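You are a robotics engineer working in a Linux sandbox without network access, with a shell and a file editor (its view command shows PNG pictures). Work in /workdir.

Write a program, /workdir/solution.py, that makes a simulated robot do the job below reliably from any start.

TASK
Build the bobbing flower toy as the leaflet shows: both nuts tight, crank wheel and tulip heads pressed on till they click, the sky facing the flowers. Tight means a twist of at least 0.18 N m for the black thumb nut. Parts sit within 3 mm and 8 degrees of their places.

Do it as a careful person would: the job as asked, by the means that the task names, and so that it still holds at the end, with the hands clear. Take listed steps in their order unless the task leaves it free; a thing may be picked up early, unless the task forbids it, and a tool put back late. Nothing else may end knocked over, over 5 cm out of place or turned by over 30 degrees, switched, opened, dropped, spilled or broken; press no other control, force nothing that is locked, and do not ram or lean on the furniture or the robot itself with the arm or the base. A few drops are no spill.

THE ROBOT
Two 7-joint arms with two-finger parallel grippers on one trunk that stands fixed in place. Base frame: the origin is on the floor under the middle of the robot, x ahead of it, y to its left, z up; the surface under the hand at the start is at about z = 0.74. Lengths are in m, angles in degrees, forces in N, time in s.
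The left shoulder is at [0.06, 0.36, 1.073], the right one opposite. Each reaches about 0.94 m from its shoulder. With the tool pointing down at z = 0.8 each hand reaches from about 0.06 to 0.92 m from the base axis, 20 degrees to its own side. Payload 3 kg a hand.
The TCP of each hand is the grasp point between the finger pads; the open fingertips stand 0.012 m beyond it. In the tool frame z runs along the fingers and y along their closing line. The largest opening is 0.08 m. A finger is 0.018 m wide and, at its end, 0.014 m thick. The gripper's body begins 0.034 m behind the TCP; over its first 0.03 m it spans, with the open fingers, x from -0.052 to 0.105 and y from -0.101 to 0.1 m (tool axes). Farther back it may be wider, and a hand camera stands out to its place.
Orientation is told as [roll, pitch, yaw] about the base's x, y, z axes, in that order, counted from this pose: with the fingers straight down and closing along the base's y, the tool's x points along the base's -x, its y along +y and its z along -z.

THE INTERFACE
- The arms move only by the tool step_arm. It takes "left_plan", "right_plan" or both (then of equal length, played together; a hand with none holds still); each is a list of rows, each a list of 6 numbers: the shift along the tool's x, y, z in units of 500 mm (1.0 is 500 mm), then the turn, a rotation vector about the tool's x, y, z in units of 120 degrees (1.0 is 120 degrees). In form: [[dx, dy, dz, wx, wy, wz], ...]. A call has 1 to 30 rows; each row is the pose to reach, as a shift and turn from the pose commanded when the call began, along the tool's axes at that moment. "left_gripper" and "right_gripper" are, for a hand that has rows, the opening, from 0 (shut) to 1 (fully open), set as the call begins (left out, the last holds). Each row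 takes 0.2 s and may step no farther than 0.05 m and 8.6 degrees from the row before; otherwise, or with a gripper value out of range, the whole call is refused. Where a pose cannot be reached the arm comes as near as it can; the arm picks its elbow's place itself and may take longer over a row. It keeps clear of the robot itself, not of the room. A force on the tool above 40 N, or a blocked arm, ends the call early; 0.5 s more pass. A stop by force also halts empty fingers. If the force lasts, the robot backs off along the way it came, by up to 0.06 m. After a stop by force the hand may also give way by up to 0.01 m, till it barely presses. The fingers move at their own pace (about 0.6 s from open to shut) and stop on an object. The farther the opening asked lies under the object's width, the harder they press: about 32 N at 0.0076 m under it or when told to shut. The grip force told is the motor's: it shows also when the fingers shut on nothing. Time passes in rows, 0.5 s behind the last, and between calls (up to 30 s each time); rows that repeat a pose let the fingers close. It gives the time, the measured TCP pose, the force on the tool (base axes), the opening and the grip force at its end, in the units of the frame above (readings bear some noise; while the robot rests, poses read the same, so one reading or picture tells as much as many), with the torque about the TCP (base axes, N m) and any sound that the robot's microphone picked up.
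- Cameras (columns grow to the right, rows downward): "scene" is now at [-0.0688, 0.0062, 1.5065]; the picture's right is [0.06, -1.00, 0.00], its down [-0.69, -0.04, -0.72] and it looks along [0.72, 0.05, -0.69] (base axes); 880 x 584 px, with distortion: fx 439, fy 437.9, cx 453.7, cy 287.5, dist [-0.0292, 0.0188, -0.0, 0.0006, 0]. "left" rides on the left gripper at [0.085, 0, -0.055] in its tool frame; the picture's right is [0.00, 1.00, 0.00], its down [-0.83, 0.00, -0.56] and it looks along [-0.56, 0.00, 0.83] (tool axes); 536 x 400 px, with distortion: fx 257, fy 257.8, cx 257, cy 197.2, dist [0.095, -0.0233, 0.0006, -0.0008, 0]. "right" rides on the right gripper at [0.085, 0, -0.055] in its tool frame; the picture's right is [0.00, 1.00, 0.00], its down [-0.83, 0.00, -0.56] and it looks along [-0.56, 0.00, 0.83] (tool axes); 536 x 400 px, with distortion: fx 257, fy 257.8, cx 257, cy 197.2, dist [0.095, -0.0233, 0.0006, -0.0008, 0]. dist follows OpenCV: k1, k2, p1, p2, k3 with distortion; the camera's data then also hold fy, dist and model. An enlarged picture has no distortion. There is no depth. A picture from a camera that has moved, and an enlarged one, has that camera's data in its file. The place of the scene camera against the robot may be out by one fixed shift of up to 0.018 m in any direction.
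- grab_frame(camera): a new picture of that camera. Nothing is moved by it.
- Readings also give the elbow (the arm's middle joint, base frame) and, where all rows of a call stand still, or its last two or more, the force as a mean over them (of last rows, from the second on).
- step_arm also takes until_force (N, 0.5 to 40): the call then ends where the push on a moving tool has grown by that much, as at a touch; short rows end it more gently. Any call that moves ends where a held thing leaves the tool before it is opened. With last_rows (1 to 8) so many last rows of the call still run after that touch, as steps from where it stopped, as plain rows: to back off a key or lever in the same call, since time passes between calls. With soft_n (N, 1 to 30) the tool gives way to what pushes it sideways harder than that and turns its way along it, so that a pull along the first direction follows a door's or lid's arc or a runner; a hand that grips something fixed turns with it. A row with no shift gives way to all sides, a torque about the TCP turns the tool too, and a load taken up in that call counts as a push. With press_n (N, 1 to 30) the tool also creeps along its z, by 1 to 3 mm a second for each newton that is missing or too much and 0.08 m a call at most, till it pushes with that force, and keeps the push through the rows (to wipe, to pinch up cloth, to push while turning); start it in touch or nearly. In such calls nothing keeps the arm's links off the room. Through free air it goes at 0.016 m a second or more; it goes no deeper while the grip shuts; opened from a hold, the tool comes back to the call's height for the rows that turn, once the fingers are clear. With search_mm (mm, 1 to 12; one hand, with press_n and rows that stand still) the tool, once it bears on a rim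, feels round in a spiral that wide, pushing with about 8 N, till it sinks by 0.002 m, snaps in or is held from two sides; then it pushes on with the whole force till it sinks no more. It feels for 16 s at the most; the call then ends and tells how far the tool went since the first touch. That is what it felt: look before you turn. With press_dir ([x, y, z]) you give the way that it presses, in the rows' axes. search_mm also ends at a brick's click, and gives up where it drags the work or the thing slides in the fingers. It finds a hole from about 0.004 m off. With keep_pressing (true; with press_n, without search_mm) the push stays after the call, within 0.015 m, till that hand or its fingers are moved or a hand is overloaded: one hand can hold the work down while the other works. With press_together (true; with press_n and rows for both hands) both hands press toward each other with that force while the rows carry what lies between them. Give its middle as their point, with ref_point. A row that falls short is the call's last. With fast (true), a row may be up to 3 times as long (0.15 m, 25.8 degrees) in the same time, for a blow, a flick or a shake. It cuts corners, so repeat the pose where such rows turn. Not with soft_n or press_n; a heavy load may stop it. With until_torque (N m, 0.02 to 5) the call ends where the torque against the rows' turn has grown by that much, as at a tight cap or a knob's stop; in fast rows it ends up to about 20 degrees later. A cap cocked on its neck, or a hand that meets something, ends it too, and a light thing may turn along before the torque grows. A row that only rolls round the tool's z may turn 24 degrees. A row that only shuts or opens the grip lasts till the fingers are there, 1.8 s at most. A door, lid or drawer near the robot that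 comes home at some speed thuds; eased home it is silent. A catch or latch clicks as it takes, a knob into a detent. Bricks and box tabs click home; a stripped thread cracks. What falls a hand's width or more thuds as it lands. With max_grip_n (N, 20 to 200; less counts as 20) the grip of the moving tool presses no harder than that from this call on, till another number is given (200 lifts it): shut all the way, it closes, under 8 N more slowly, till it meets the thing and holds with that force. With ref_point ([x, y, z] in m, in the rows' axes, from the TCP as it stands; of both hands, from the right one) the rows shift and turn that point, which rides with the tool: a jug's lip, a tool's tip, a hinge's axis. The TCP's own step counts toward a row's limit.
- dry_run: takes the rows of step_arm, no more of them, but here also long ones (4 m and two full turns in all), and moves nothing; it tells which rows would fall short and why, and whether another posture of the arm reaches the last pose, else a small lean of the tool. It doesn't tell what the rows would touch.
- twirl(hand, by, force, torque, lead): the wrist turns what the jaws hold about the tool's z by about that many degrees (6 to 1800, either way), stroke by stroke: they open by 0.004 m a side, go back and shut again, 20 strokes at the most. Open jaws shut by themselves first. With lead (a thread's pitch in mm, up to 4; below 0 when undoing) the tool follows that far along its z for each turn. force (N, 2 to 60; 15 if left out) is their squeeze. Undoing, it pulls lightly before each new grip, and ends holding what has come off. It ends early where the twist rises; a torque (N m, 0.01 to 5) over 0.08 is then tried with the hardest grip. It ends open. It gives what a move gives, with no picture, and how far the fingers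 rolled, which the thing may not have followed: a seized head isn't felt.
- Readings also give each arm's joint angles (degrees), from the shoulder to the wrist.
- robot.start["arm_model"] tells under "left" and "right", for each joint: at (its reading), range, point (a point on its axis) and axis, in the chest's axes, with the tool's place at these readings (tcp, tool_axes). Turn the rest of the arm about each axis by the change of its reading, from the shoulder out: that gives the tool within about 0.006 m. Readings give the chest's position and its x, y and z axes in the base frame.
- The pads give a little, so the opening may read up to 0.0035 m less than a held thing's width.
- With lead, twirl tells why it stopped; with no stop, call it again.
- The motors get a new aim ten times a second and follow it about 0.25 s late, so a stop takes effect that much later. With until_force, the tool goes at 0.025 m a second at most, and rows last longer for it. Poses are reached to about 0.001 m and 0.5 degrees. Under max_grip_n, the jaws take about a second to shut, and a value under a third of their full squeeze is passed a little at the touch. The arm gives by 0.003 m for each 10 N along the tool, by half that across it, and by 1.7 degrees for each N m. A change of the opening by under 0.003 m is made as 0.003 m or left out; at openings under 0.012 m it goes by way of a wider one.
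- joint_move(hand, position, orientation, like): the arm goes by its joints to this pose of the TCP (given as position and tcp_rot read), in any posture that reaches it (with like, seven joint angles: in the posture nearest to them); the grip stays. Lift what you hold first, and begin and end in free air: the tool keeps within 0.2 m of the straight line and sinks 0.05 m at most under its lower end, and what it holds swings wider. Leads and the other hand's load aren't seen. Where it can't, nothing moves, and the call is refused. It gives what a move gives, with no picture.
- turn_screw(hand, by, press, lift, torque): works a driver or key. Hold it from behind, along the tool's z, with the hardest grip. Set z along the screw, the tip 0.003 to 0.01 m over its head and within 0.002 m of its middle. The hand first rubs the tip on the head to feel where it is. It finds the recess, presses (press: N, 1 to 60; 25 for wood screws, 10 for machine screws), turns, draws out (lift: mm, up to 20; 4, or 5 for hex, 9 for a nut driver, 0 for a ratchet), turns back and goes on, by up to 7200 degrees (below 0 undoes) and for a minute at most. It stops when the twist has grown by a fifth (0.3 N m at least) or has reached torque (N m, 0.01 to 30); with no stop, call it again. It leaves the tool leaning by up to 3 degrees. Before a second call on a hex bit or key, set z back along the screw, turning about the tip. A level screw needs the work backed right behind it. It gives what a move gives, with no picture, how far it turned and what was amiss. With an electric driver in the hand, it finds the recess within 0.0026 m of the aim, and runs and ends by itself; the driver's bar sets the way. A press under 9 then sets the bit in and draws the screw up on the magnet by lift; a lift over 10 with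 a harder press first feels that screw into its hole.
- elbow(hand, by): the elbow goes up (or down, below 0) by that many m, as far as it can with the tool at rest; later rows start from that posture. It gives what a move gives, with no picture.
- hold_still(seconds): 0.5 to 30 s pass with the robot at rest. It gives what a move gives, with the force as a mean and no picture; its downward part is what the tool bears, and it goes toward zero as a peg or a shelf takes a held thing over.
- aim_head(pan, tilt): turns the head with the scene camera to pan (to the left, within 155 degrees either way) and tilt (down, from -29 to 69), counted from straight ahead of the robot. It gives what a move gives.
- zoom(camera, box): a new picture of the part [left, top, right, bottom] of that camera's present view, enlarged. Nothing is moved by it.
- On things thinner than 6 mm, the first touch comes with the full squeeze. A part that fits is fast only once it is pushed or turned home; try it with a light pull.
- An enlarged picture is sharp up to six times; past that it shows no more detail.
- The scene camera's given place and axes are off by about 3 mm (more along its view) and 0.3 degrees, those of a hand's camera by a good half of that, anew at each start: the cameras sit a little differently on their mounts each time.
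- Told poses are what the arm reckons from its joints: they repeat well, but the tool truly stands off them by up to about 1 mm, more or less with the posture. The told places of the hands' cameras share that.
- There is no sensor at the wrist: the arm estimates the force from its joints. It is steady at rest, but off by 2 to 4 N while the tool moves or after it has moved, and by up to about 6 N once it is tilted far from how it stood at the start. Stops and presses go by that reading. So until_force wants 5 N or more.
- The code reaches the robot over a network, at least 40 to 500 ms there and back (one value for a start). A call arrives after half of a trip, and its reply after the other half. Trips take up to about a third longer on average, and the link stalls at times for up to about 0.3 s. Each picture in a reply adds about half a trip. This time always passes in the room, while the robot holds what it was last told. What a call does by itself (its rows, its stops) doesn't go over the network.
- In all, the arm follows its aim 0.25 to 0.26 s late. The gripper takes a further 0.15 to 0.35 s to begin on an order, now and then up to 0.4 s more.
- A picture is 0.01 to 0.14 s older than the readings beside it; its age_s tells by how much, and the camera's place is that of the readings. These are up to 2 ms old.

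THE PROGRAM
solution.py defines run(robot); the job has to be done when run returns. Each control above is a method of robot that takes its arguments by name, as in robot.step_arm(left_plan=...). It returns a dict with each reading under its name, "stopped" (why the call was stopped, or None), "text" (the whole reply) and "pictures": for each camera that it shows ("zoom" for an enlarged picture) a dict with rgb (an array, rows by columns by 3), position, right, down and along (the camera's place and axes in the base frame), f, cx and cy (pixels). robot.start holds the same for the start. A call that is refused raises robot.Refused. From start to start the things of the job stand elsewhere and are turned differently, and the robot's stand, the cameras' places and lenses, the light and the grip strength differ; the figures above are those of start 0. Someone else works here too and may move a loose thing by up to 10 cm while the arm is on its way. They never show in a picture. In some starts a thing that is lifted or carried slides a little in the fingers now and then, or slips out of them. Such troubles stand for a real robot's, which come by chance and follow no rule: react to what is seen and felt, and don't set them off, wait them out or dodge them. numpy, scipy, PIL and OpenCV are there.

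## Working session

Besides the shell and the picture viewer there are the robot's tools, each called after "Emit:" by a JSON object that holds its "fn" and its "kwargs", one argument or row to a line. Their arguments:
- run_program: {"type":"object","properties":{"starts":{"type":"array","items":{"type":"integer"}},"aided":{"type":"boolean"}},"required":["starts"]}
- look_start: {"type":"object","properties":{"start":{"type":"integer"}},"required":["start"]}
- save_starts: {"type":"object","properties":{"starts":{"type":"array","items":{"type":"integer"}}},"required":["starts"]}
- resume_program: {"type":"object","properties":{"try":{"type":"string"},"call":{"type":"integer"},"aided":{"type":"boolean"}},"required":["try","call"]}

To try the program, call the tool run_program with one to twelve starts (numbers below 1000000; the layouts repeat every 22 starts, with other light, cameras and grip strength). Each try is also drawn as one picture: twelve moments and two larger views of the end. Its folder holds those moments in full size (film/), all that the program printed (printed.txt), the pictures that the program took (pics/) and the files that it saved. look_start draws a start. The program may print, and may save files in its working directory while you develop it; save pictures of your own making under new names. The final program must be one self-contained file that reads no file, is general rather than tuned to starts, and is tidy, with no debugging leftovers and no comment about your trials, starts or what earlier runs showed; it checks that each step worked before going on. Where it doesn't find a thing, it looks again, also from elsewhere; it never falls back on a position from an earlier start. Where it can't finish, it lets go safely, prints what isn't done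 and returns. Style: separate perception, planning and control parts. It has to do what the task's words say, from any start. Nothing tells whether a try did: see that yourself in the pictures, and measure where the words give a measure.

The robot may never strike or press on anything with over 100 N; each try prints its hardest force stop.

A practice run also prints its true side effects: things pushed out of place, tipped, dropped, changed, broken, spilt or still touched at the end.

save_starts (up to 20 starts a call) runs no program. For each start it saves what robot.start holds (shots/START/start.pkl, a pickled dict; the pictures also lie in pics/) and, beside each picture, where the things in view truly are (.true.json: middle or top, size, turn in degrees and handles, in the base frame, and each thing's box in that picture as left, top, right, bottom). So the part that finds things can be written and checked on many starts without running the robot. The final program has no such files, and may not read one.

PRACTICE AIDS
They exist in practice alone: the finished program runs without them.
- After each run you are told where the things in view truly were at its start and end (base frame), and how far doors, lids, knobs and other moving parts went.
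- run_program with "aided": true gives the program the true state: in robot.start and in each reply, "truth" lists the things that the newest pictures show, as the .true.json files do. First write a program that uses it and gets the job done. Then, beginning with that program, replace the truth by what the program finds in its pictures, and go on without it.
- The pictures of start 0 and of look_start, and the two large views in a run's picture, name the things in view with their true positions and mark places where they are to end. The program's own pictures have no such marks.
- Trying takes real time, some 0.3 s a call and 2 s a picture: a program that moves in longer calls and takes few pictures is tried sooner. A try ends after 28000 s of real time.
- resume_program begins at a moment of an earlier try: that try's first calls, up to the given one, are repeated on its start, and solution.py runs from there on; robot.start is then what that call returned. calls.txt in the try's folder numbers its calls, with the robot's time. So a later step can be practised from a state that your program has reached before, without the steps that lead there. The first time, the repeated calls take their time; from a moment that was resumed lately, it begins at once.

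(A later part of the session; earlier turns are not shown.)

```bash
cd /workdir && sed -n 340,782p src/50_planning.py
```

```text
class Grip:
    """How one hand stands at a part at a station, how wide it opens there and how it backs away when empty."""

    def __init__(self, side, tool, width, station, space, own):
        self.side, self.tool, self.width, self.station = side, tool, width, station
        self.opening, self.back, self.cost = None, None, np.inf
        carried = [shift(station.way * station.length * part) @ tool for part in (0.33, 0.67, 1)]
        body = min(space.body_gap(side, tool), own.gap(HAND_BOXES, tool))
        if min(body, space.gap(finger_boxes(width), tool)) < LEAST_GAP or np.isinf(strain(side, carried[-1])):
            return
        fingers = {}
        for spare in station.spares:
            opening = min(width + spare, WIDE_OPEN)
            boxes = finger_boxes(opening)
            if lowest(boxes, tool) > 0.001:
                fingers[opening] = min(space.gap(boxes, tool), own.gap(boxes, tool) + 0.001)
        if not fingers or max(fingers.values()) < LEAST_GAP:
            return
        self.opening = max(fingers, key=fingers.get)
        gap = min(body, fingers[self.opening], *(space.hand_gap(side, T, width) for T in carried))
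        for way in (-tool[:3, 2], unit(Z - tool[:3, 2]), Z):
            poses = [shift(way * length) @ tool for length in (0.012, 0.025, 0.04, 0.055)]
            if gap >= LEAST_GAP and np.isfinite(strain(side, poses[-1])):
                cost = tightness(min(gap, *(min(space.hand_gap(side, T, self.opening), own.gap(HAND_BOXES, T),
                                                own.gap(finger_boxes(self.opening), T) + 0.001) for T in poses)))
                cost += overreach(side, poses[-1]) / 0.002
                if cost < self.cost - 0.2:
                    self.cost, self.back = cost, way * 0.055
                if cost < tightness(gap) + 0.2:
                    break
        self.cost += overreach(side, carried[-1]) / 0.002


def grasps(holds, bites=()):
    """Tool poses in a part's frame all round each hold's closing line, with their widths and costs.

    With bites (mm) come further ones, in which the fingertips' corners reach only so far past the hold."""
    nips = [(quarter @ at_mm(0, 0, bite - 12 * np.cos(np.radians(lean)) - 9 * np.sin(np.radians(abs(lean)))) @ turn(Y, lean),
             (13 - bite) / 4 + abs(lean) / 10 / bite) for quarter in spins(Y, 90) for lean in steps(-60, 60, 15) for bite in bites]
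    all_round, found = [(T, 0) for T in spins(Y, 15)] + nips, []
    for point, line, width, cost, *only in holds:
        way = only[0] if only else np.cross(unit(np.cross(line, Z if abs(line[2]) < 0.9 else X)), line)
        frame = at_mm(*point)
        frame[:3, :3] = np.column_stack([np.cross(line, way), line, way])
        found += [(frame @ T @ flip, width * MM, cost + extra)
                  for T, extra in all_round[:1 if only else None] for flip in (STANDING, HALF_TURN)]
    return tuple(np.array(column, float) for column in zip(*found))


NO_GRASPS = (np.zeros((0, 4, 4)), np.zeros(0), np.zeros(0))


@functools.cache
def all_grasps(kind):
    """Every grasp by which a part can be taken at a pinch."""
    poses, widths, costs = grasps(kind.holds + kind.makeshifts, (3.5, 6, 10))
    sound = Space([kind.shape.cloud]).admits(poses, widths + 0.007)
    return poses[sound], widths[sound], costs[sound]


def station_costs(kind, options, station, space, hands=HANDS, screened=True):
    """A first guess of what it costs to be at a station, for each hand, grasp and twin."""
    poses, widths, costs = options
    tools = station.pose @ kind.twins[None] @ poses[:, None]
    strains = np.array([strain(side, tools) + (0 if side in hands and side in station.hands else np.inf) for side in HANDS])
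    tips = lowest(finger_boxes(0.02), tools)
    able = (tips > 0.001) & (lowest(HAND_BOXES, tools) > LEAST_GAP) & np.isfinite(strains).any(axis=0)
    if station.square:
        able &= -tools[..., :3, 2] @ station.way > np.cos(np.radians(5))
    if screened:
        able[able] = space.admits(tools[able], widths[np.nonzero(able)[0]] + min(station.spares))
    return np.where(able, strains, np.inf) + costs[:, None] / 2 + 0.5 * (tips < 0.0018) + station.cost + space.aversion(tools)


def in_hands_way(points):
    """Which of these points in the tool's frame lie close to the hand, or where its fingers pass as they open."""
    swept = FINGER_BOXES + np.array([[(0, -0.1, 0), (0, 0.1, 0)]])
    boxes, margins = np.vstack([HAND_BOXES, swept]), np.array([0.008] * len(HAND_BOXES) + [0.002] * len(swept))
    return (abs(points[:, None] - boxes.mean(axis=1)) < np.ptp(boxes, axis=1) / 2 + margins[:, None]).all(axis=2).any(axis=1)


def twist_cost(pick, place):
    """What it costs to roll the wrist a long way round between two grips."""
    return max(abs(posture(pick.side, pick.tool)[1] - posture(place.side, place.tool)[1]) - 120, 0) / 50


def plan_carries(kind, options, layers, space, holding=None, hands=HANDS):
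    """The cheapest chain of carries through one station of each layer, as pairs of grips; or None.

    The options are the grasps to choose from. A part that is in a hand already comes with holding: (side, tool pose
    in the part's frame, width). Clearances are checked closely only for the chain in the lead."""
    if not all(layers):
        return None
    if holding:
        options = [np.concatenate([column, [own]]) for column, own in zip(options, (*holding[1:], 0))]
    poses, widths, _ = options
    stations = [station for layer in layers for station in layer]
    table = np.array([station_costs(kind, options, station, space, hands, layer in (layers[0], layers[-1])).astype(np.float32)
                      for layer in layers for station in layer])
    grips, own, cloud, weighed = {}, {}, kind.shape.cloud, set()
    if holding:
        cloud = cloud[~in_hands_way(apply(inverse(holding[1]), cloud))]
        table[0], table[1:, 1 - HANDS.index(holding[0]), -1] = np.inf, np.inf
        table[0, HANDS.index(holding[0]), -1, 0] = 0
        grips[0, HANDS.index(holding[0]), len(poses) - 1, 0] = None
    cheapest = table.min(axis=-1).reshape(len(stations), -1)
    numbers = np.split(np.arange(len(stations)), np.cumsum([len(layer) for layer in layers[:-1]]))

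    def surcharge(entry, cost):
        table[entry] += cost
        cheapest[entry[0], entry[1] * len(poses) + entry[2]] = table[entry[:3]].min()

    for _ in range(2500):
        chain = cheapest_chain(cheapest, numbers)
        if chain is None:
            return None
        entries = [(index, *divmod(column, len(poses))) for index, column in chain]
        entries = [(*entry, int(table[entry].argmin())) for entry in entries]
        unchecked = [entry for entry in entries if entry not in grips]
        if not unchecked:
            carries = list(zip(entries[::2], entries[1::2]))
            twists = {a: twist_cost(grips[a], grips[b]) for a, b in carries if grips[a] and a not in weighed}
            if not any(twists.values()):
                return [(grips[a], grips[b]) for a, b in carries]
            for entry in filter(twists.get, twists):
                weighed.add(entry)
                surcharge(entry, twists[entry])
        for index, hand, grasp, twin in unchecked:
            station = stations[index]
            if index not in own:
                own[index] = Space([apply(station.pose, cloud)])
            grip = Grip(HANDS[hand], station.pose @ kind.twins[twin] @ poses[grasp], widths[grasp], station, space, own[index])
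            grips[index, hand, grasp, twin] = grip
            surcharge((index, hand, grasp, twin), grip.cost)
            if np.isinf(grip.cost):
                break
    return None


def cheapest_chain(costs, layers):
    """Through one station of each layer, keeping a grasp (column) from each to the next: [(station, column), ...]."""
    total, trail = np.zeros(1), []
    for here, there in zip(layers, layers[1:]):
        taken = total[:, None] + costs[here]
        brought = taken.min(axis=0) + costs[there]
        trail.append((here[taken.argmin(axis=0)], there, brought.argmin(axis=1)))
        total = brought.min(axis=1)
    if not np.isfinite(total).any():
        return None
    station, chain = layers[-1][total.argmin()], []
    for origins, there, columns in reversed(trail):
        column = int(columns[np.flatnonzero(there == station)[0]])
        chain = [(int(origins[column]), column), (int(station), column)] + chain
        station = origins[column]
    return chain


def standoff(grip, load, space):
    """The tool pose at which a load waits before it goes to its station: straight out, or else back toward the arm."""
    near = shift(grip.station.way * grip.station.length) @ grip.tool
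    return max((within_reach(grip.side, shift(STANDOFF * unit(way)) @ near) for way in (grip.station.way, grip.back)),
               key=lambda T: min(space.hand_gap(grip.side, T, grip.width, load), 0.01))


def handiness(points, space):
    """What it costs to take a part that covers these points (the last axis but one), for want of room and reach."""
    middle = points.mean(axis=-2)
    stretch = np.hypot(middle[..., 0] - SHOULDERS["left"][0], abs(middle[..., 1]) - SHOULDERS["left"][1])
    crowding = (np.maximum(0.05 - space.room(points).min(axis=-1), 0) / 0.025) ** 2
    on_table = (points[..., 0].min(axis=-1) > 0.515) & (abs(points[..., 1]).max(axis=-1) < 0.5)
    return np.where(on_table, crowding + (np.maximum(stretch - 0.7, 0) / 0.05) ** 2, np.inf)


def free_places(shape, T, space, cost=0.0):
    """Stations for a part that stands like that, at the two handiest free spots of the table."""
    T = shift(-apply(T, shape.middle) * (1, 1, 0)) @ T
    spots = grid(steps(0.56, 0.76, 0.02), steps(-0.4, 0.4, 0.02))
    points = spots[:, None] + shadow(apply(T, shape.cloud), 0.3, max(shape.radius / 10, 0.004))
    costs = handiness(points, space) + np.hypot(spots[:, 0] - 0.58, spots[:, 1]) * 6
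    costs[space.room(points).min(axis=1) < 0.01] = np.inf
    for _ in range(2):
        k = costs.argmin()
        if np.isfinite(costs[k]):
            yield Station(shift(*spots[k], 0) @ T, cost=cost + costs[k] / 2)
            costs[np.linalg.norm(spots - spots[k], axis=1) < 0.1] = np.inf


def resting_places(kind, rests, space):
    """Stations where a part can be put down to be taken anew."""
    return [station for T, period in rests for yaw in range(0, period, 45)
            for station in free_places(kind.shape, turn(Z, yaw) @ T, space)]


def perches(kind, racks, space):
    """Stations where a flat part lies across an empty rack, so that the fingers get round an end that stands over."""
    poses = [rack.pose @ shift(x, 0, rack.shape.corners[:, 2].max() - TABLE) @ yaw @ kind.rests[0][0]
             for rack in racks for x in (-0.045, 0, 0.045) for yaw in spins(Z, 30)]
    return [Station(T, length=0.025) for T in poses if space.gap(kind.shape.boxes, shift(0, 0, 0.01) @ T) > 0.008]


# ---- Fallen parts

DIRECTIONS = cKDTree(unit([v for v in grid(*[range(-12, 13)] * 3) if abs(v).max() == 12]))
TILTS = np.array([turn(X, aside) @ tool_pose((0, 0, 0), 0, lean) for aside in (0, -25, 25) for lean in steps(-67.5, 67.5, 7.5)])


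@functools.cache
def toppling(kind):
    """A part's centre of mass and, for each of the directions in it that may point up: how high that centre stands,
    how high it ends when the part topples from there, and how far the part then is from its usual rest (degrees)."""
    centre, ups = kind.shape.cloud.mean(axis=0), DIRECTIONS.data
    heights = ((centre - np.unique(kind.shape.quads.reshape(-1, 3), axis=0)) @ ups.T).max(axis=0)
    near = DIRECTIONS.query(ups, 9)[1]
    end = near[np.arange(len(ups)), heights[near].argmin(axis=1)]
    for _ in range(7):
        end = end[end]
    usual = (kind.rests[0][0] @ kind.twins)[:, 2, :3]
    return centre, heights, heights[end], np.degrees(np.arccos(np.clip((ups[end] @ usual.T).max(axis=1), -1, 1)))


def lettings_go(kind, poses):
    """For each of these grasps and each tilt of the tool: how low over the table the fingers can let the part go,
    and what that costs, by how far it has to topple and how it will lie."""
    centre, heights, end_heights, astray = toppling(kind)
    ups = np.einsum("gij,tj->gti", poses[:, :3, :3], TILTS[:, 2, :3])
    k = DIRECTIONS.query(ups)[1]
    above_centre = np.einsum("gti,gi->gt", ups, poses[:, :3, 3] - centre)
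    hand = -TABLE - np.minimum(lowest(HAND_BOXES, TILTS) - 0.003, lowest(finger_boxes(0.06), TILTS))
    height = np.maximum(heights[k] + above_centre, hand) + 0.002
    return height, (height - above_centre - end_heights[k]) / 0.004 + astray[k] / 15


def lowering_places(load, space):
    """Stations at which a load may be let go, however it lies in the fingers."""
    (height,), (costs,) = lettings_go(load.kind, inverse(load.local)[None])
    return [station for k in np.argsort(costs)[:8] for yaw in spins(Z, 45)
            for station in free_places(load.shape, shift(0, 0, TABLE + height[k]) @ yaw @ TILTS[k] @ load.local, space, costs[k])]


def rescuing_grip(thing, space):
    """The grip by which a fallen part is best taken to be laid down anew, and the part's pose in it; or None.

    If need be the fingers come aslant, and turn the part as they shut."""
    (poses, widths, costs), here = all_grasps(thing.kind), first_station(thing, space)
    costs = costs + 2 * lettings_go(thing.kind, poses)[1].min(axis=1)
    for slant in (0, 18, -18, 36, -36):
        chain = plan_carries(thing.kind, (poses @ turn(X, slant), widths, costs), [[here], [here]], space)
        if chain:
            grip = chain[0][0]
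            return grip, turn(X, slant) @ inverse(grip.tool) @ thing.pose
        here.spares = (0.04, 0.028, 0.018)
    return None


def raking(thing, space):
    """How shut fingers can push a part to a handier place: the hand, and the tool's poses before and after; or None."""
    points = apply(thing.pose, thing.shape.cloud)
    own, spots, middle = Space([points]), shadow(points, 0.1, 0.004), points.mean(axis=0)
    pushes = []
    for way in np.array(spins(Z, 15))[:, :3, 0]:
        lengths = steps(0.01, 0.1, 0.01)
        covered = spots + lengths[:, None, None] * way[:2]
        clear = np.minimum.accumulate(space.room(covered).min(axis=1)) >= min(space.room(spots).min(), 0.004)
        costs = np.where(clear & (lengths > 0.025), handiness(covered, space) + lengths * 8, np.inf)
        pushes.append((costs.min() - handiness(spots, space), way, lengths[costs.argmin()]))
    tools = np.array([tool_pose((0, 0, TABLE), yaw, lean) for yaw in range(0, 360, 15) for lean in (0, 15, -15, 30, 45)])
    tools[:, 2, 3] += 0.002 - lowest(finger_boxes(0), tools)
    tips = tools[:, :3, 2] * 0.008
    for gain, way, length in sorted(pushes, key=lambda push: push[0]):
        line = abs(np.cross(points - middle, way)[:, 2]) < 0.012
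        behind = middle + way * (((points[line] - middle) @ way).min() - 0.022)
        firsts = tools.copy()
        firsts[:, :2, 3] = behind[:2] - tips[:, :2]
        lasts = shift(way * (length + 0.01)) @ firsts
        costs = np.array([np.maximum(strain(side, firsts), strain(side, lasts)) for side in HANDS]) + space.aversion(firsts)
        costs[:, ~space.admits(firsts, np.zeros(len(firsts)))] = np.inf
        for hand, k in zip(*np.unravel_index(np.argsort(costs, axis=None), costs.shape)):
            if gain > 0 or np.isinf(costs[hand, k]):
                break
            down = [shift(0, 0, rise) @ firsts[k] for rise in (0, 0.015, 0.035)]
            if (min(own.gap(np.vstack([HAND_BOXES, finger_boxes(0)]), T) for T in down) > LEAST_GAP
                    and all(space.hand_gap(HANDS[hand], T, 0) > 0.003 for T in down + glide(HANDS[hand], firsts[k], lasts[k], 0.015))):
                return HANDS[hand], firsts[k], lasts[k]
    return None


# ---- Sliding things within reach

def nudged(T, ahead, aside, yaw, coarseness=1):
    """Poses on the table within these ranges of a pose: along x, along y, and turned either way."""
    return np.array([shift(x, y, 0) @ turn_about(at(T), turn(Z, angle)) @ T
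                     for x, y, angle in grid(steps(*ahead, 0.005 * coarseness), steps(*aside, 0.01 * coarseness),
                                             steps(-yaw, yaw, 3 * coarseness))])


def apartness(poses, T):
    """About how far the ends of the toy move between a pose and each of these."""
    return np.linalg.norm((poses - T)[:, :3, 3], axis=1) + 0.12 * np.linalg.norm((poses - T)[:, :3, 0], axis=1)


def shadow(points, height, step):
    return np.unique(np.round(points[points[:, 2] < TABLE + height, :2] / step), axis=0) * step


def effort(side, tools):
    """The strain at these tool poses, going on smoothly where they are out of reach."""
    return np.minimum(strain(side, tools), 12) + (np.maximum(posture(side, tools)[0] - 0.675, 0) / 0.012) ** 2


def roomy_pose(shape, start, poses, costs, space, nudge=0.0, extra=lambda k: 0):
    """The cheapest of the poses to which a thing can slide, nudging nothing farther than given.

    Room around it counts too, and so does an extra cost that is worked out only for the poses in the lead."""
    taken = shadow(space.points, 0.1, 0.003)

    def room(T):
        return room_around(shape, T, taken) + nudge

    best, least, needed = start, np.inf, min(room(start) - 0.001, 0.006)
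    for k in np.argsort(costs):
        if costs[k] >= least:
            break
        cost = costs[k] + (max(0.015 - room(poses[k]), 0) / 0.006) ** 2
        if cost < least and all(room(between(start, poses[k], share)) > needed for share in steps(0.2, 1, 0.2)):
            best, least = min((best, least), (poses[k], cost + extra(k)), key=lambda option: option[1])
    return best


def building_site(base, space):
    """A free pose for the toy at which each hand reaches its stud from straight above, with room for the crank."""
    poses = nudged(shift(0.74, 0.04, TABLE) @ turn(Z, -90), (-0.08, 0.09), (-0.1, 0.1), 15)
    costs = np.linalg.norm(poses[:, :2, 3] - base[:2, 3], axis=1) * 5 + (poses[:, 0, 0] / 0.25) ** 2
    for side, stud in zip(HANDS, STUDS):
        costs += (np.maximum(posture(side, poses @ at_mm(*stud, 135) @ DOWN)[0] - 0.66, 0) / 0.012) ** 2
    room = space.room((poses @ at_mm(150, 0, 0))[:, :2, 3])
    return roomy_pose(BASE.shape, base, poses, costs + (np.maximum(0.05 - room, 0) / 0.03) ** 2, space)


def other_sites(base, space):
    """Free poses to which the toy can slide, well apart from each other, those most likely to be handy first."""
    middle = shift(0.73, 0.03, TABLE) @ turn(Z, -90)
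    poses = nudged(middle, (-0.06, 0.06), (-0.16, 0.16), 12, 2)
    costs, site = 30 * apartness(poses, middle), base
    for _ in range(16):
        costs[apartness(poses, site) < 0.04] = np.inf
        site = roomy_pose(BASE.shape, base, poses, costs, space)
        if site is base:
            return
        yield site


def giving_way(rack, home, space):
    """A pose for a rack, hardly off its home, that leaves the most room behind it."""
    poses = nudged(home, (-0.04, 0), (-0.01, 0.01), 15)
    costs = np.array([apply(T, rack.shape.corners)[:, 0].max() / 0.004 + abs(T[1, 3] - home[1, 3]) / 0.01 for T in poses])
    return roomy_pose(rack.shape, rack.pose, poses, costs, space)


def away_from(thing, base, space):
    """A free pose for the toy that leaves a hand room round a thing beside it."""
    poses = nudged(base, (-0.08, 0.04), (-0.16, 0.16), 18, 2)
    spots = shadow(apply(thing.pose, thing.shape.cloud), 0.1, 0.006)
    room = np.array([[room_around(BASE.shape, between(base, T, share), spots) for share in (0, 0.2, 1)] for T in poses])
    costs = np.maximum(0.11 - room[:, 2], 0) / 0.008 + np.linalg.norm(poses[:, :3, 3] - at(base), axis=1) * 10
    costs += (np.maximum(poses[:, 0, 3] - 0.75, 0) / 0.02) ** 2 + (poses[:, 0, 0] / 0.3) ** 2
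    return roomy_pose(BASE.shape, base, poses, np.where(room[:, 1] < room[:, 0] - 0.001, np.inf, costs), space)


def presenting(thing, base, toy, space):
    """A free pose for the toy at which a hand gets best at a part that has fallen onto it."""
    tools, widths, costs = all_grasps(thing.kind)
    tools = (thing.pose @ thing.kind.twins[:, None] @ tools).reshape(-1, 4, 4)
    widths, costs = np.tile(widths + 0.007, len(thing.kind.twins)), np.tile(costs, len(thing.kind.twins))
    close_by = Space([apply(base, toy)])
    likely = np.flatnonzero((tools[:, 2, 2] < -0.3) & (lowest(HAND_BOXES, tools) > LEAST_GAP))
    likely = likely[close_by.admits(tools[likely], widths[likely])]
    likely = likely[::1 + len(likely) // 400]
    costs = costs[likely] + [tightness(close_by.gap(np.vstack([HAND_BOXES, finger_boxes(widths[k])]), tools[k])) for k in likely]
    tools, costs = inverse(base) @ tools[likely[np.isfinite(costs)]], costs[np.isfinite(costs)]
    poses = nudged(shift(at(base)) @ turn(Z, -90), (-0.1, 0.02), (-0.12, 0.12), 54, 3)
    efforts = np.min([(effort(side, poses[:, None] @ tools) + costs).min(axis=1, initial=np.inf) for side in HANDS], axis=0)
    return roomy_pose(BASE.shape, base, poses, efforts + 10 * apartness(poses, base), space)


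def carrying_efforts(side, kind, starts, slot, toy, sites):
    """The tool poses in the toy's frame that put a part in a slot, and the effort for each start, site and such pose."""
    tools, widths, costs = grasps(kind.holds)
    tools, costs = (kind.twins[:, None] @ tools).reshape(-1, 4, 4), np.tile(costs, len(kind.twins))
    space, raised = Space([toy]), shift(0, 0, 0.003) @ slot
    costs += [tightness(min(space.gap(HAND_BOXES, T), space.gap(finger_boxes(widths[0] + 0.007), T))) if T[2, 2] < -0.3
              else np.inf for T in raised @ tools]
    tools, costs = tools[costs < 8], costs[costs < 8]
    at_start = effort(side, np.reshape(starts, (-1, 1, 1, 4, 4)) @ kind.twins[:, None] @ tools).min(axis=1)
    return raised @ tools, at_start[:, None] + effort(side, (sites @ raised)[:, None] @ tools) + costs


def picket_grasp():
    """The handiest grasp of the fence: by its right end, with the hand well clear of the flowers."""
    return grasps([picket_hold(1, 27, 45)])[0][0]


def swung_in(rack, base, toy, space):
    """Where the sky's rack gets when it is pulled by the fence's left end till the left hand reaches fence and sky.

    Pulled across, the rack swings about its far end; pulled along, it goes straight."""
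    motions = [turn_about((0.11, 0, 0), turn(Z, angle)) for angle in steps(0, 24, 1.5)]
    poses = rack.pose @ np.array(motions + [shift(-length, 0, 0) for length in (0.02, 0.03, 0.04)])
    handy_site, moves = shift(base[0, 3], 0.05, TABLE) @ turn(Z, -90), np.linalg.norm(poses[:, :3, 3] - at(rack.pose), axis=1)
    costs = carrying_efforts("left", SKY, poses @ SKY_RIGHTED, SKY_SLOT, toy, handy_site[None])[1].min(axis=(1, 2))
    costs += np.clip((posture("left", poses @ FENCE_IN_RACK @ picket_grasp())[0] - 0.695) / 0.008, 0, None) ** 2
    costs += moves / 0.019 + 1.5 * (moves > 0.001)
    costs[[norm(at(T) - at(rack.home)) > 0.046 or norm(turn_vector(inverse(rack.home) @ T)) > 25 for T in poses]] = np.inf
    return roomy_pose(rack.shape, rack.pose, poses, costs, space, 0.022)


def finishing_site(side, kind, start, slot, base, toy, space):
    """A free pose for the toy at which a hand can take a part at its start and reach its slot with the same grasp."""
    poses = nudged(base, (-0.04, 0.03), (-0.14, 0.14), 15)
    costs = 5 * np.linalg.norm(poses[:, :3, 3] - at(base), axis=1) + (poses[:, 0, 0] / 0.25) ** 2
    tools, (efforts,) = carrying_efforts(side, kind, start, slot, toy, poses)
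    if kind is FENCE:
        needed = shadow(arm_cloud(side, start @ picket_grasp(), 0), 0.16, 0.012)
        costs += [(max(-room_around(BASE.shape, T, needed), 0) / 0.012) ** 2 for T in poses]

    def crowding(k):
        return min(efforts[k, g] + min(tightness(space.body_gap(side, poses[k] @ tools[g]) - 0.003), 15)
                   for g in np.argsort(efforts[k])[:5]) - efforts[k].min()

    return roomy_pose(BASE.shape, base, poses, costs + efforts.min(axis=1), space, extra=crowding)


# ---- Points of view

def visible_outline(eye, scope, shapes, others):
    """For each of the placed shapes, how many of its outline's points within a scope (centre, radius) the eye sees."""
    target, radius = scope
    along = unit(target - eye)
    right = unit(np.cross(along, Z))
    camera = Camera(eye, [right, np.cross(along, right), along], 40 * norm(target - eye) / radius, (40, 40), (80, 80))
    return [len(Outline(camera, *placed, [p for p in shapes if p is not placed] + others, 400).points) for placed in shapes]
```

```bash
cd /workdir; cat dev/build.py; ls dev src; wc -l src/*.py; cat dev/full.py; cat dev/dbg.py
```

```text
"""usage: build.py [hook]  -> concatenates src/*.py into flower.py (importable) and solution.py (plus a dev hook)"""
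import glob,sys
def text(): return ''.join(open(f).read() for f in sorted(glob.glob('/workdir/src/[0-9]*.py')))
if __name__=='__main__':
    t=text(); open('/workdir/dev/flower.py','w').write(t)
    if len(sys.argv)>1:
        for h in sys.argv[1:]:
            if h!='final': t+='\n\n'+open(f'/workdir/dev/{h}.py').read()
        open('/workdir/solution.py','w').write(t)
dev:
W.pkl
__pycache__
build.py
dbg.py
fen.py
flower.py
full.py
lab.py
lab_a.pkl
lab_b.pkl
lab_set.py
labels.pkl
lib0.py
models0.py
res.py
s1.py
s2.py
solution_044.py
src_045
src_046
survey.py
t1.py
t2.py
t3.py
t4.py
tw.py
worlds.pkl

src:
10_geometry.py
20_shapes.py
25_things.py
30_vision.py
35_world.py
50_planning.py
60_control.py
70_job.py
80_steps.py
   112 src/10_geometry.py
   250 src/20_shapes.py
   170 src/25_things.py
   357 src/30_vision.py
   299 src/35_world.py
   808 src/50_planning.py
   178 src/60_control.py
   761 src/70_job.py
    47 src/80_steps.py
  2982 total
import traceback
_install=Builder.install
def install(s,thing,seat):
    _install(s,thing,seat); D.done=getattr(D,'done',0)+1; checkpoint(s,f'i{D.done}')
Builder.install=install
_print=print
def print(*a):
    LOG('PRINT',*a)
    if sys.exc_info()[1] is not None and not isinstance(sys.exc_info()[1],Mishap): LOG(traceback.format_exc()); _print('EXC',*a)
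def run(robot):
    b=Builder(robot)
    try: left=b.build()
    except Exception: LOG(traceback.format_exc()); left=['CRASH']
    flush(); LOG('END',left); _print(left,D.n,'calls',round(time.time()-D.t0),'s real',b.rig.readings['time'],'s robot')
_call0=Rig.call
def _guarded(s,tool,**a):
    if time.time()-D.t0>2700 or D.n>2500: raise RuntimeError('dev time guard')
    return _call0(s,tool,**a)
Rig.call=_guarded
# ---------------- development hooks (not part of the final program)
import pickle,time,os,sys
np.set_printoptions(suppress=True,linewidth=170,precision=2)
class D: log=None; n=0; pic=0; t0=time.time(); b=None; draw=True; fits=[]
def LOG(*a):
    if D.log is None: D.log=open('log.txt','w')
    D.log.write(f'[{D.n} {time.time()-D.t0:.0f}s] '+' '.join(str(x) for x in a)+'\n'); D.log.flush()
def PS(T): return f"{np.round(at(T)*1000,1)} yaw {swing_and_yaw(T)[1]:.0f} lean {angle_between(T[:3,2],-Z):.0f}>{heading(T[:3,2]):.0f}"
_call=Rig.call
def call(s,tool,**k):
    D.n+=1
    r=_call(s,tool,**k)
    if tool=='zoom': D.pic+=1; D.raw=np.array(r['pictures']['zoom']['rgb']); D.truth=r.get('truth'); return r
    h=k.get('hand') or ('left' if 'left_plan' in k else 'right'); a=s.arms[h]
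    LOG(' ',tool,h,len(k.get(h+'_plan',[])),{x:(round(y,3) if isinstance(y,float) else y) for x,y in k.items() if 'plan' not in x and x!='hand'},PS(a.pose),'F',a.force.round(1),'o',round(a.opening*1000,1),('J',a.joints.round().astype(int).tolist()) if len(k.get(h+'_plan',[0]*20))>14 and 'until_force' not in k else '',('STOP '+r['stopped'][:110]) if r.get('stopped') else '',('SOUND '+str(r['sound'])) if r.get('sound') else '')
    extra=[l for l in r['text'].split('\n') if not l.startswith(('left_','right_','time','chest','head ','left joints','right joints'))]
    if 'heard' in r['text'] and not hasattr(D,'keys'): D.keys=1; LOG('KEYS',[(x,r[x]) for x in r if 'heard' in x or 'sound' in x])
    if extra and (tool!='step_arm' or 'heard' in r['text'] or 'out of reach' in r['text']): LOG('     TEXT',' | '.join(extra)[:500])
    return r
Rig.call=call
_look=Rig.look
def look(s,name,points,slack=.0003):
    v=_look(s,name,points,slack); v.num=D.n; v.raw=D.raw; return v
Rig.look=look
_fit=fit
NAMES={id(k.shape):k.name for k in globals().values() if isinstance(k,Kind)}; NAMES.update({id(k.shape):k.name for k in STEMS+TULIPS})
def fit(guesses,views,others=(),reach=.004):
    _fit(guesses,views,others,reach); r=guesses[0].camera_shifts
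    LOG('    fit',[getattr(v,'num',0) for v in views],' | '.join(f"{NAMES.get(id(g.shape),'grp')} s{g.support:.2f} n{g.points} d{np.r_[g.change[:3]*1000,np.degrees(g.change[3:])].round(1)}" for g in guesses),{k:(x*1000).round(1).tolist() for k,x in r.items() if norm(x)>.0003})
    for v in views: v.last=getattr(v,'last',{}); v.last.update({id(g.shape):(g.shape,g.pose,v.origin+r[v.name],[(h.shape,h.pose) for h in guesses if h is not g]+list(others)) for g in guesses})
    for v in D.fits:
        if v not in views: draw(v)
    D.fits=list(views)
def draw(v):
    if not D.draw: return
    im=np.clip(v.rgb*1.25,0,255).astype('u1'); o0=v.origin
    for sh,T,d,others in list(v.last.values())[-3:]:
        v.origin=d; o=Outline(v,sh,T,others+v.hands,120); off,st=o.match(v,.001)
        for p,dd,s in zip(o.pixels,off,st):
            c=(0,255,0) if s>.4 and abs(dd)*np.median(o.depth)/v.focal<.0006 else (255,255,0) if s>.4 else (255,0,255)
            cv2.circle(im,(int(p[0]*16),int(p[1]*16)),14,c,-1,cv2.LINE_AA,4)
    v.origin=o0
    if v.axes[1]@Z>.2: im=np.ascontiguousarray(im[::-1,::-1])
    cv2.putText(im,f'{v.num} {v.name}',(3,14),0,.5,(255,255,0)); os.makedirs('ov',exist_ok=True); cv2.imwrite(f'ov/{v.num:04d}.jpg',im[...,::-1])
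def traced(cls,name,show=lambda s,a,r:''):
    f=getattr(cls,name)
    def g(s,*a,**k):
        LOG(name,*[x.kind.name if isinstance(x,Thing) else x.side for x in a if isinstance(x,(Thing,Arm))]); t=time.time()
        try: r=f(s,*a,**k)
        except Mishap as e: LOG('  !!',name,e); raise
        m=show(s,a,r)
        if m: LOG('  ->',name,m,f'{time.time()-t:.1f}s')
        return r
    setattr(cls,name,g)
def GS(g): return 'held' if g is None else f"{g.side} {PS(g.tool)} open {g.opening*1000:.0f} back {(g.back*1000).round(0)} cost {g.cost:.1f} in-part {(at(inverse(g.station.pose)@g.tool)*1000).round(0)}"
traced(Handler,'plan',lambda s,a,r:'\n      pick '+GS(r[0])+'\n      place '+GS(r[1]) if r else 'NONE')
traced(Handler,'grips_on',lambda s,a,r:'\n      pick '+GS(r[0])+'\n      place '+GS(r[1]) if r else 'NONE')
for n in 'take slide put_down survey calibrate_head withdraw recover carry give_room rake rescue lay_down look_about shunt'.split(): traced(Handler,n)
_search_anyhow=search_anyhow
def search_anyhow(world,root,views,area,likely):
    if D.record and D.b:
        names={id(FINGER):'F',id(HAND):'H',id(LIMB):'L'}
        pickle.dump(dict(state=state_of(D.b),root=world.things.index(root),area=area,likely=likely,truth=getattr(D,'truth',None),
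            views=[dict(num=v.num,jpg=cv2.imencode('.png',v.raw)[1],name=v.name,origin=v.origin,axes=v.axes,f=v.focal,c=v.middle,slack=v.slack,hands=[(names[id(s)],T) for s,T in v.hands]) for v in views]),open(f'fa_{D.n:04d}.pkl','wb'))
    t=time.time(); g=_search_anyhow(world,root,views,area,likely)
    LOG('find_anyhow',root.kind.name,np.round(area[0],2),f's{g.support:.2f}' if g else None,(apply(g.pose,root.shape.middle)*1000).round(1) if trusted(g) else '',('z-axis',g.pose[:3,2].round(2)) if trusted(g) else '',f'{time.time()-t:.0f}s'); return g
_rescuing_grip=rescuing_grip
def rescuing_grip(thing,space):
    t=time.time(); r=_rescuing_grip(thing,space); LOG('rescuing_grip',GS(r[0])+f' slant {norm(turn_vector(inverse(r[0].tool@r[1])@thing.pose)):.0f}' if r else None,f'{time.time()-t:.0f}s'); return r
_init=Handler.__init__
def init(s,robot): _init(s,robot); D.b=s
Handler.__init__=init
traced(Handler,'eyes_on',lambda s,a,r:r)
for n in 'insert measure check click_on screw steady install straighten'.split(): traced(Builder,n)
_misfit=Seat.misfit
def misfit(s,t):
    r=_misfit(s,t); LOG('  misfit',t.kind.name,f'out {r[0]*1000:.1f} beside {r[1]*1000:.1f} askew {r[2]:.1f}'); return r
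Seat.misfit=misfit
def state_of(b):
    w=b.world; ix={id(t):i for i,t in enumerate(w.things)}
    return dict(n=D.n,things=[(t.local,None if t.parent is None else t.parent.side if isinstance(t.parent,Arm) else ix[id(t.parent)],{k:v for k,v in vars(t).items() if k not in('kind','shape','local','parent')}) for t in w.things],
        sensors={k:(vars(s.told),s.error,s.palette.cloth if s.palette else None) for k,s in b.rig.sensors.items()},widths={h:a.load_width for h,a in b.arms.items()},
        readings={k:v for k,v in b.rig.readings.items() if k not in('pictures','truth')},extra={k:v for k,v in vars(b).items() if isinstance(v,(int,float,str))})
def checkpoint(b,tag):
    pickle.dump(state_of(b),open(f'cp_{tag}.pkl','wb')); LOG('=== checkpoint',tag,'call',D.n)
def restore(robot,path):
    S=pickle.load(open(path,'rb')) if isinstance(path,str) else path; st=robot.start
    class R: pass
    fake=R(); fake.start=dict(S['readings'],pictures={k:dict(position=v[0]['origin'],right=v[0]['axes'][0],down=v[0]['axes'][1],along=v[0]['axes'][2],f=v[0]['focal'],cx=v[0]['middle'][0],cy=v[0]['middle'][1],rgb=np.zeros((v[0]['size'][1],v[0]['size'][0],3))) for k,v in S['sensors'].items()})
    b=Builder(fake); b.rig.robot=robot; D.n=S['n']; vars(b).update(S['extra'])
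    if st and 'left_position' in st: b.rig.readings=st
    if st and 'zoom' in st.get('pictures',{}): D.pic=1
    for k,(_,e,c) in S['sensors'].items(): b.rig.sensors[k].error=e; b.rig.sensors[k].palette=Palette(np.array([c]))
    for t,(T,p,more) in zip(b.world.things,S['things']):
        t.local=T; t.parent=None if p is None else b.arms[p] if isinstance(p,str) else b.world.things[p]; vars(t).update(more)
        if t.settled is None: t.settled=T
        if isinstance(p,str): b.arms[p].load=t; b.arms[p].load_width=S['widths'][p]
    for r in b.world.racks:
        if r.home is None: r.home=r.pose
    return b
def flush():
    for v in D.fits: draw(v)

def recorded(name):
    f=getattr(Builder,name)
    def g(s,*a):
        ix={id(t):i for i,t in enumerate(s.world.things)}
        def enc(x): return ('thing',ix[id(x)]) if isinstance(x,Thing) else ('arm',x.side) if isinstance(x,Arm) else ('seat',dict(vars(x),host=ix[id(x.host)])) if isinstance(x,Seat) else ('raw',x)
        if D.record:
            with open('rec.pkl','ab') as fh: pickle.dump(dict(name=name,n=D.n,pic=D.pic,args=[enc(x) for x in a],state=state_of(s)),fh)
        return f(s,*a)
    setattr(Builder,name,g)
D.record=True
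for n in 'measure sight sight_load check'.split():
    if hasattr(Builder,n): recorded(n)
```

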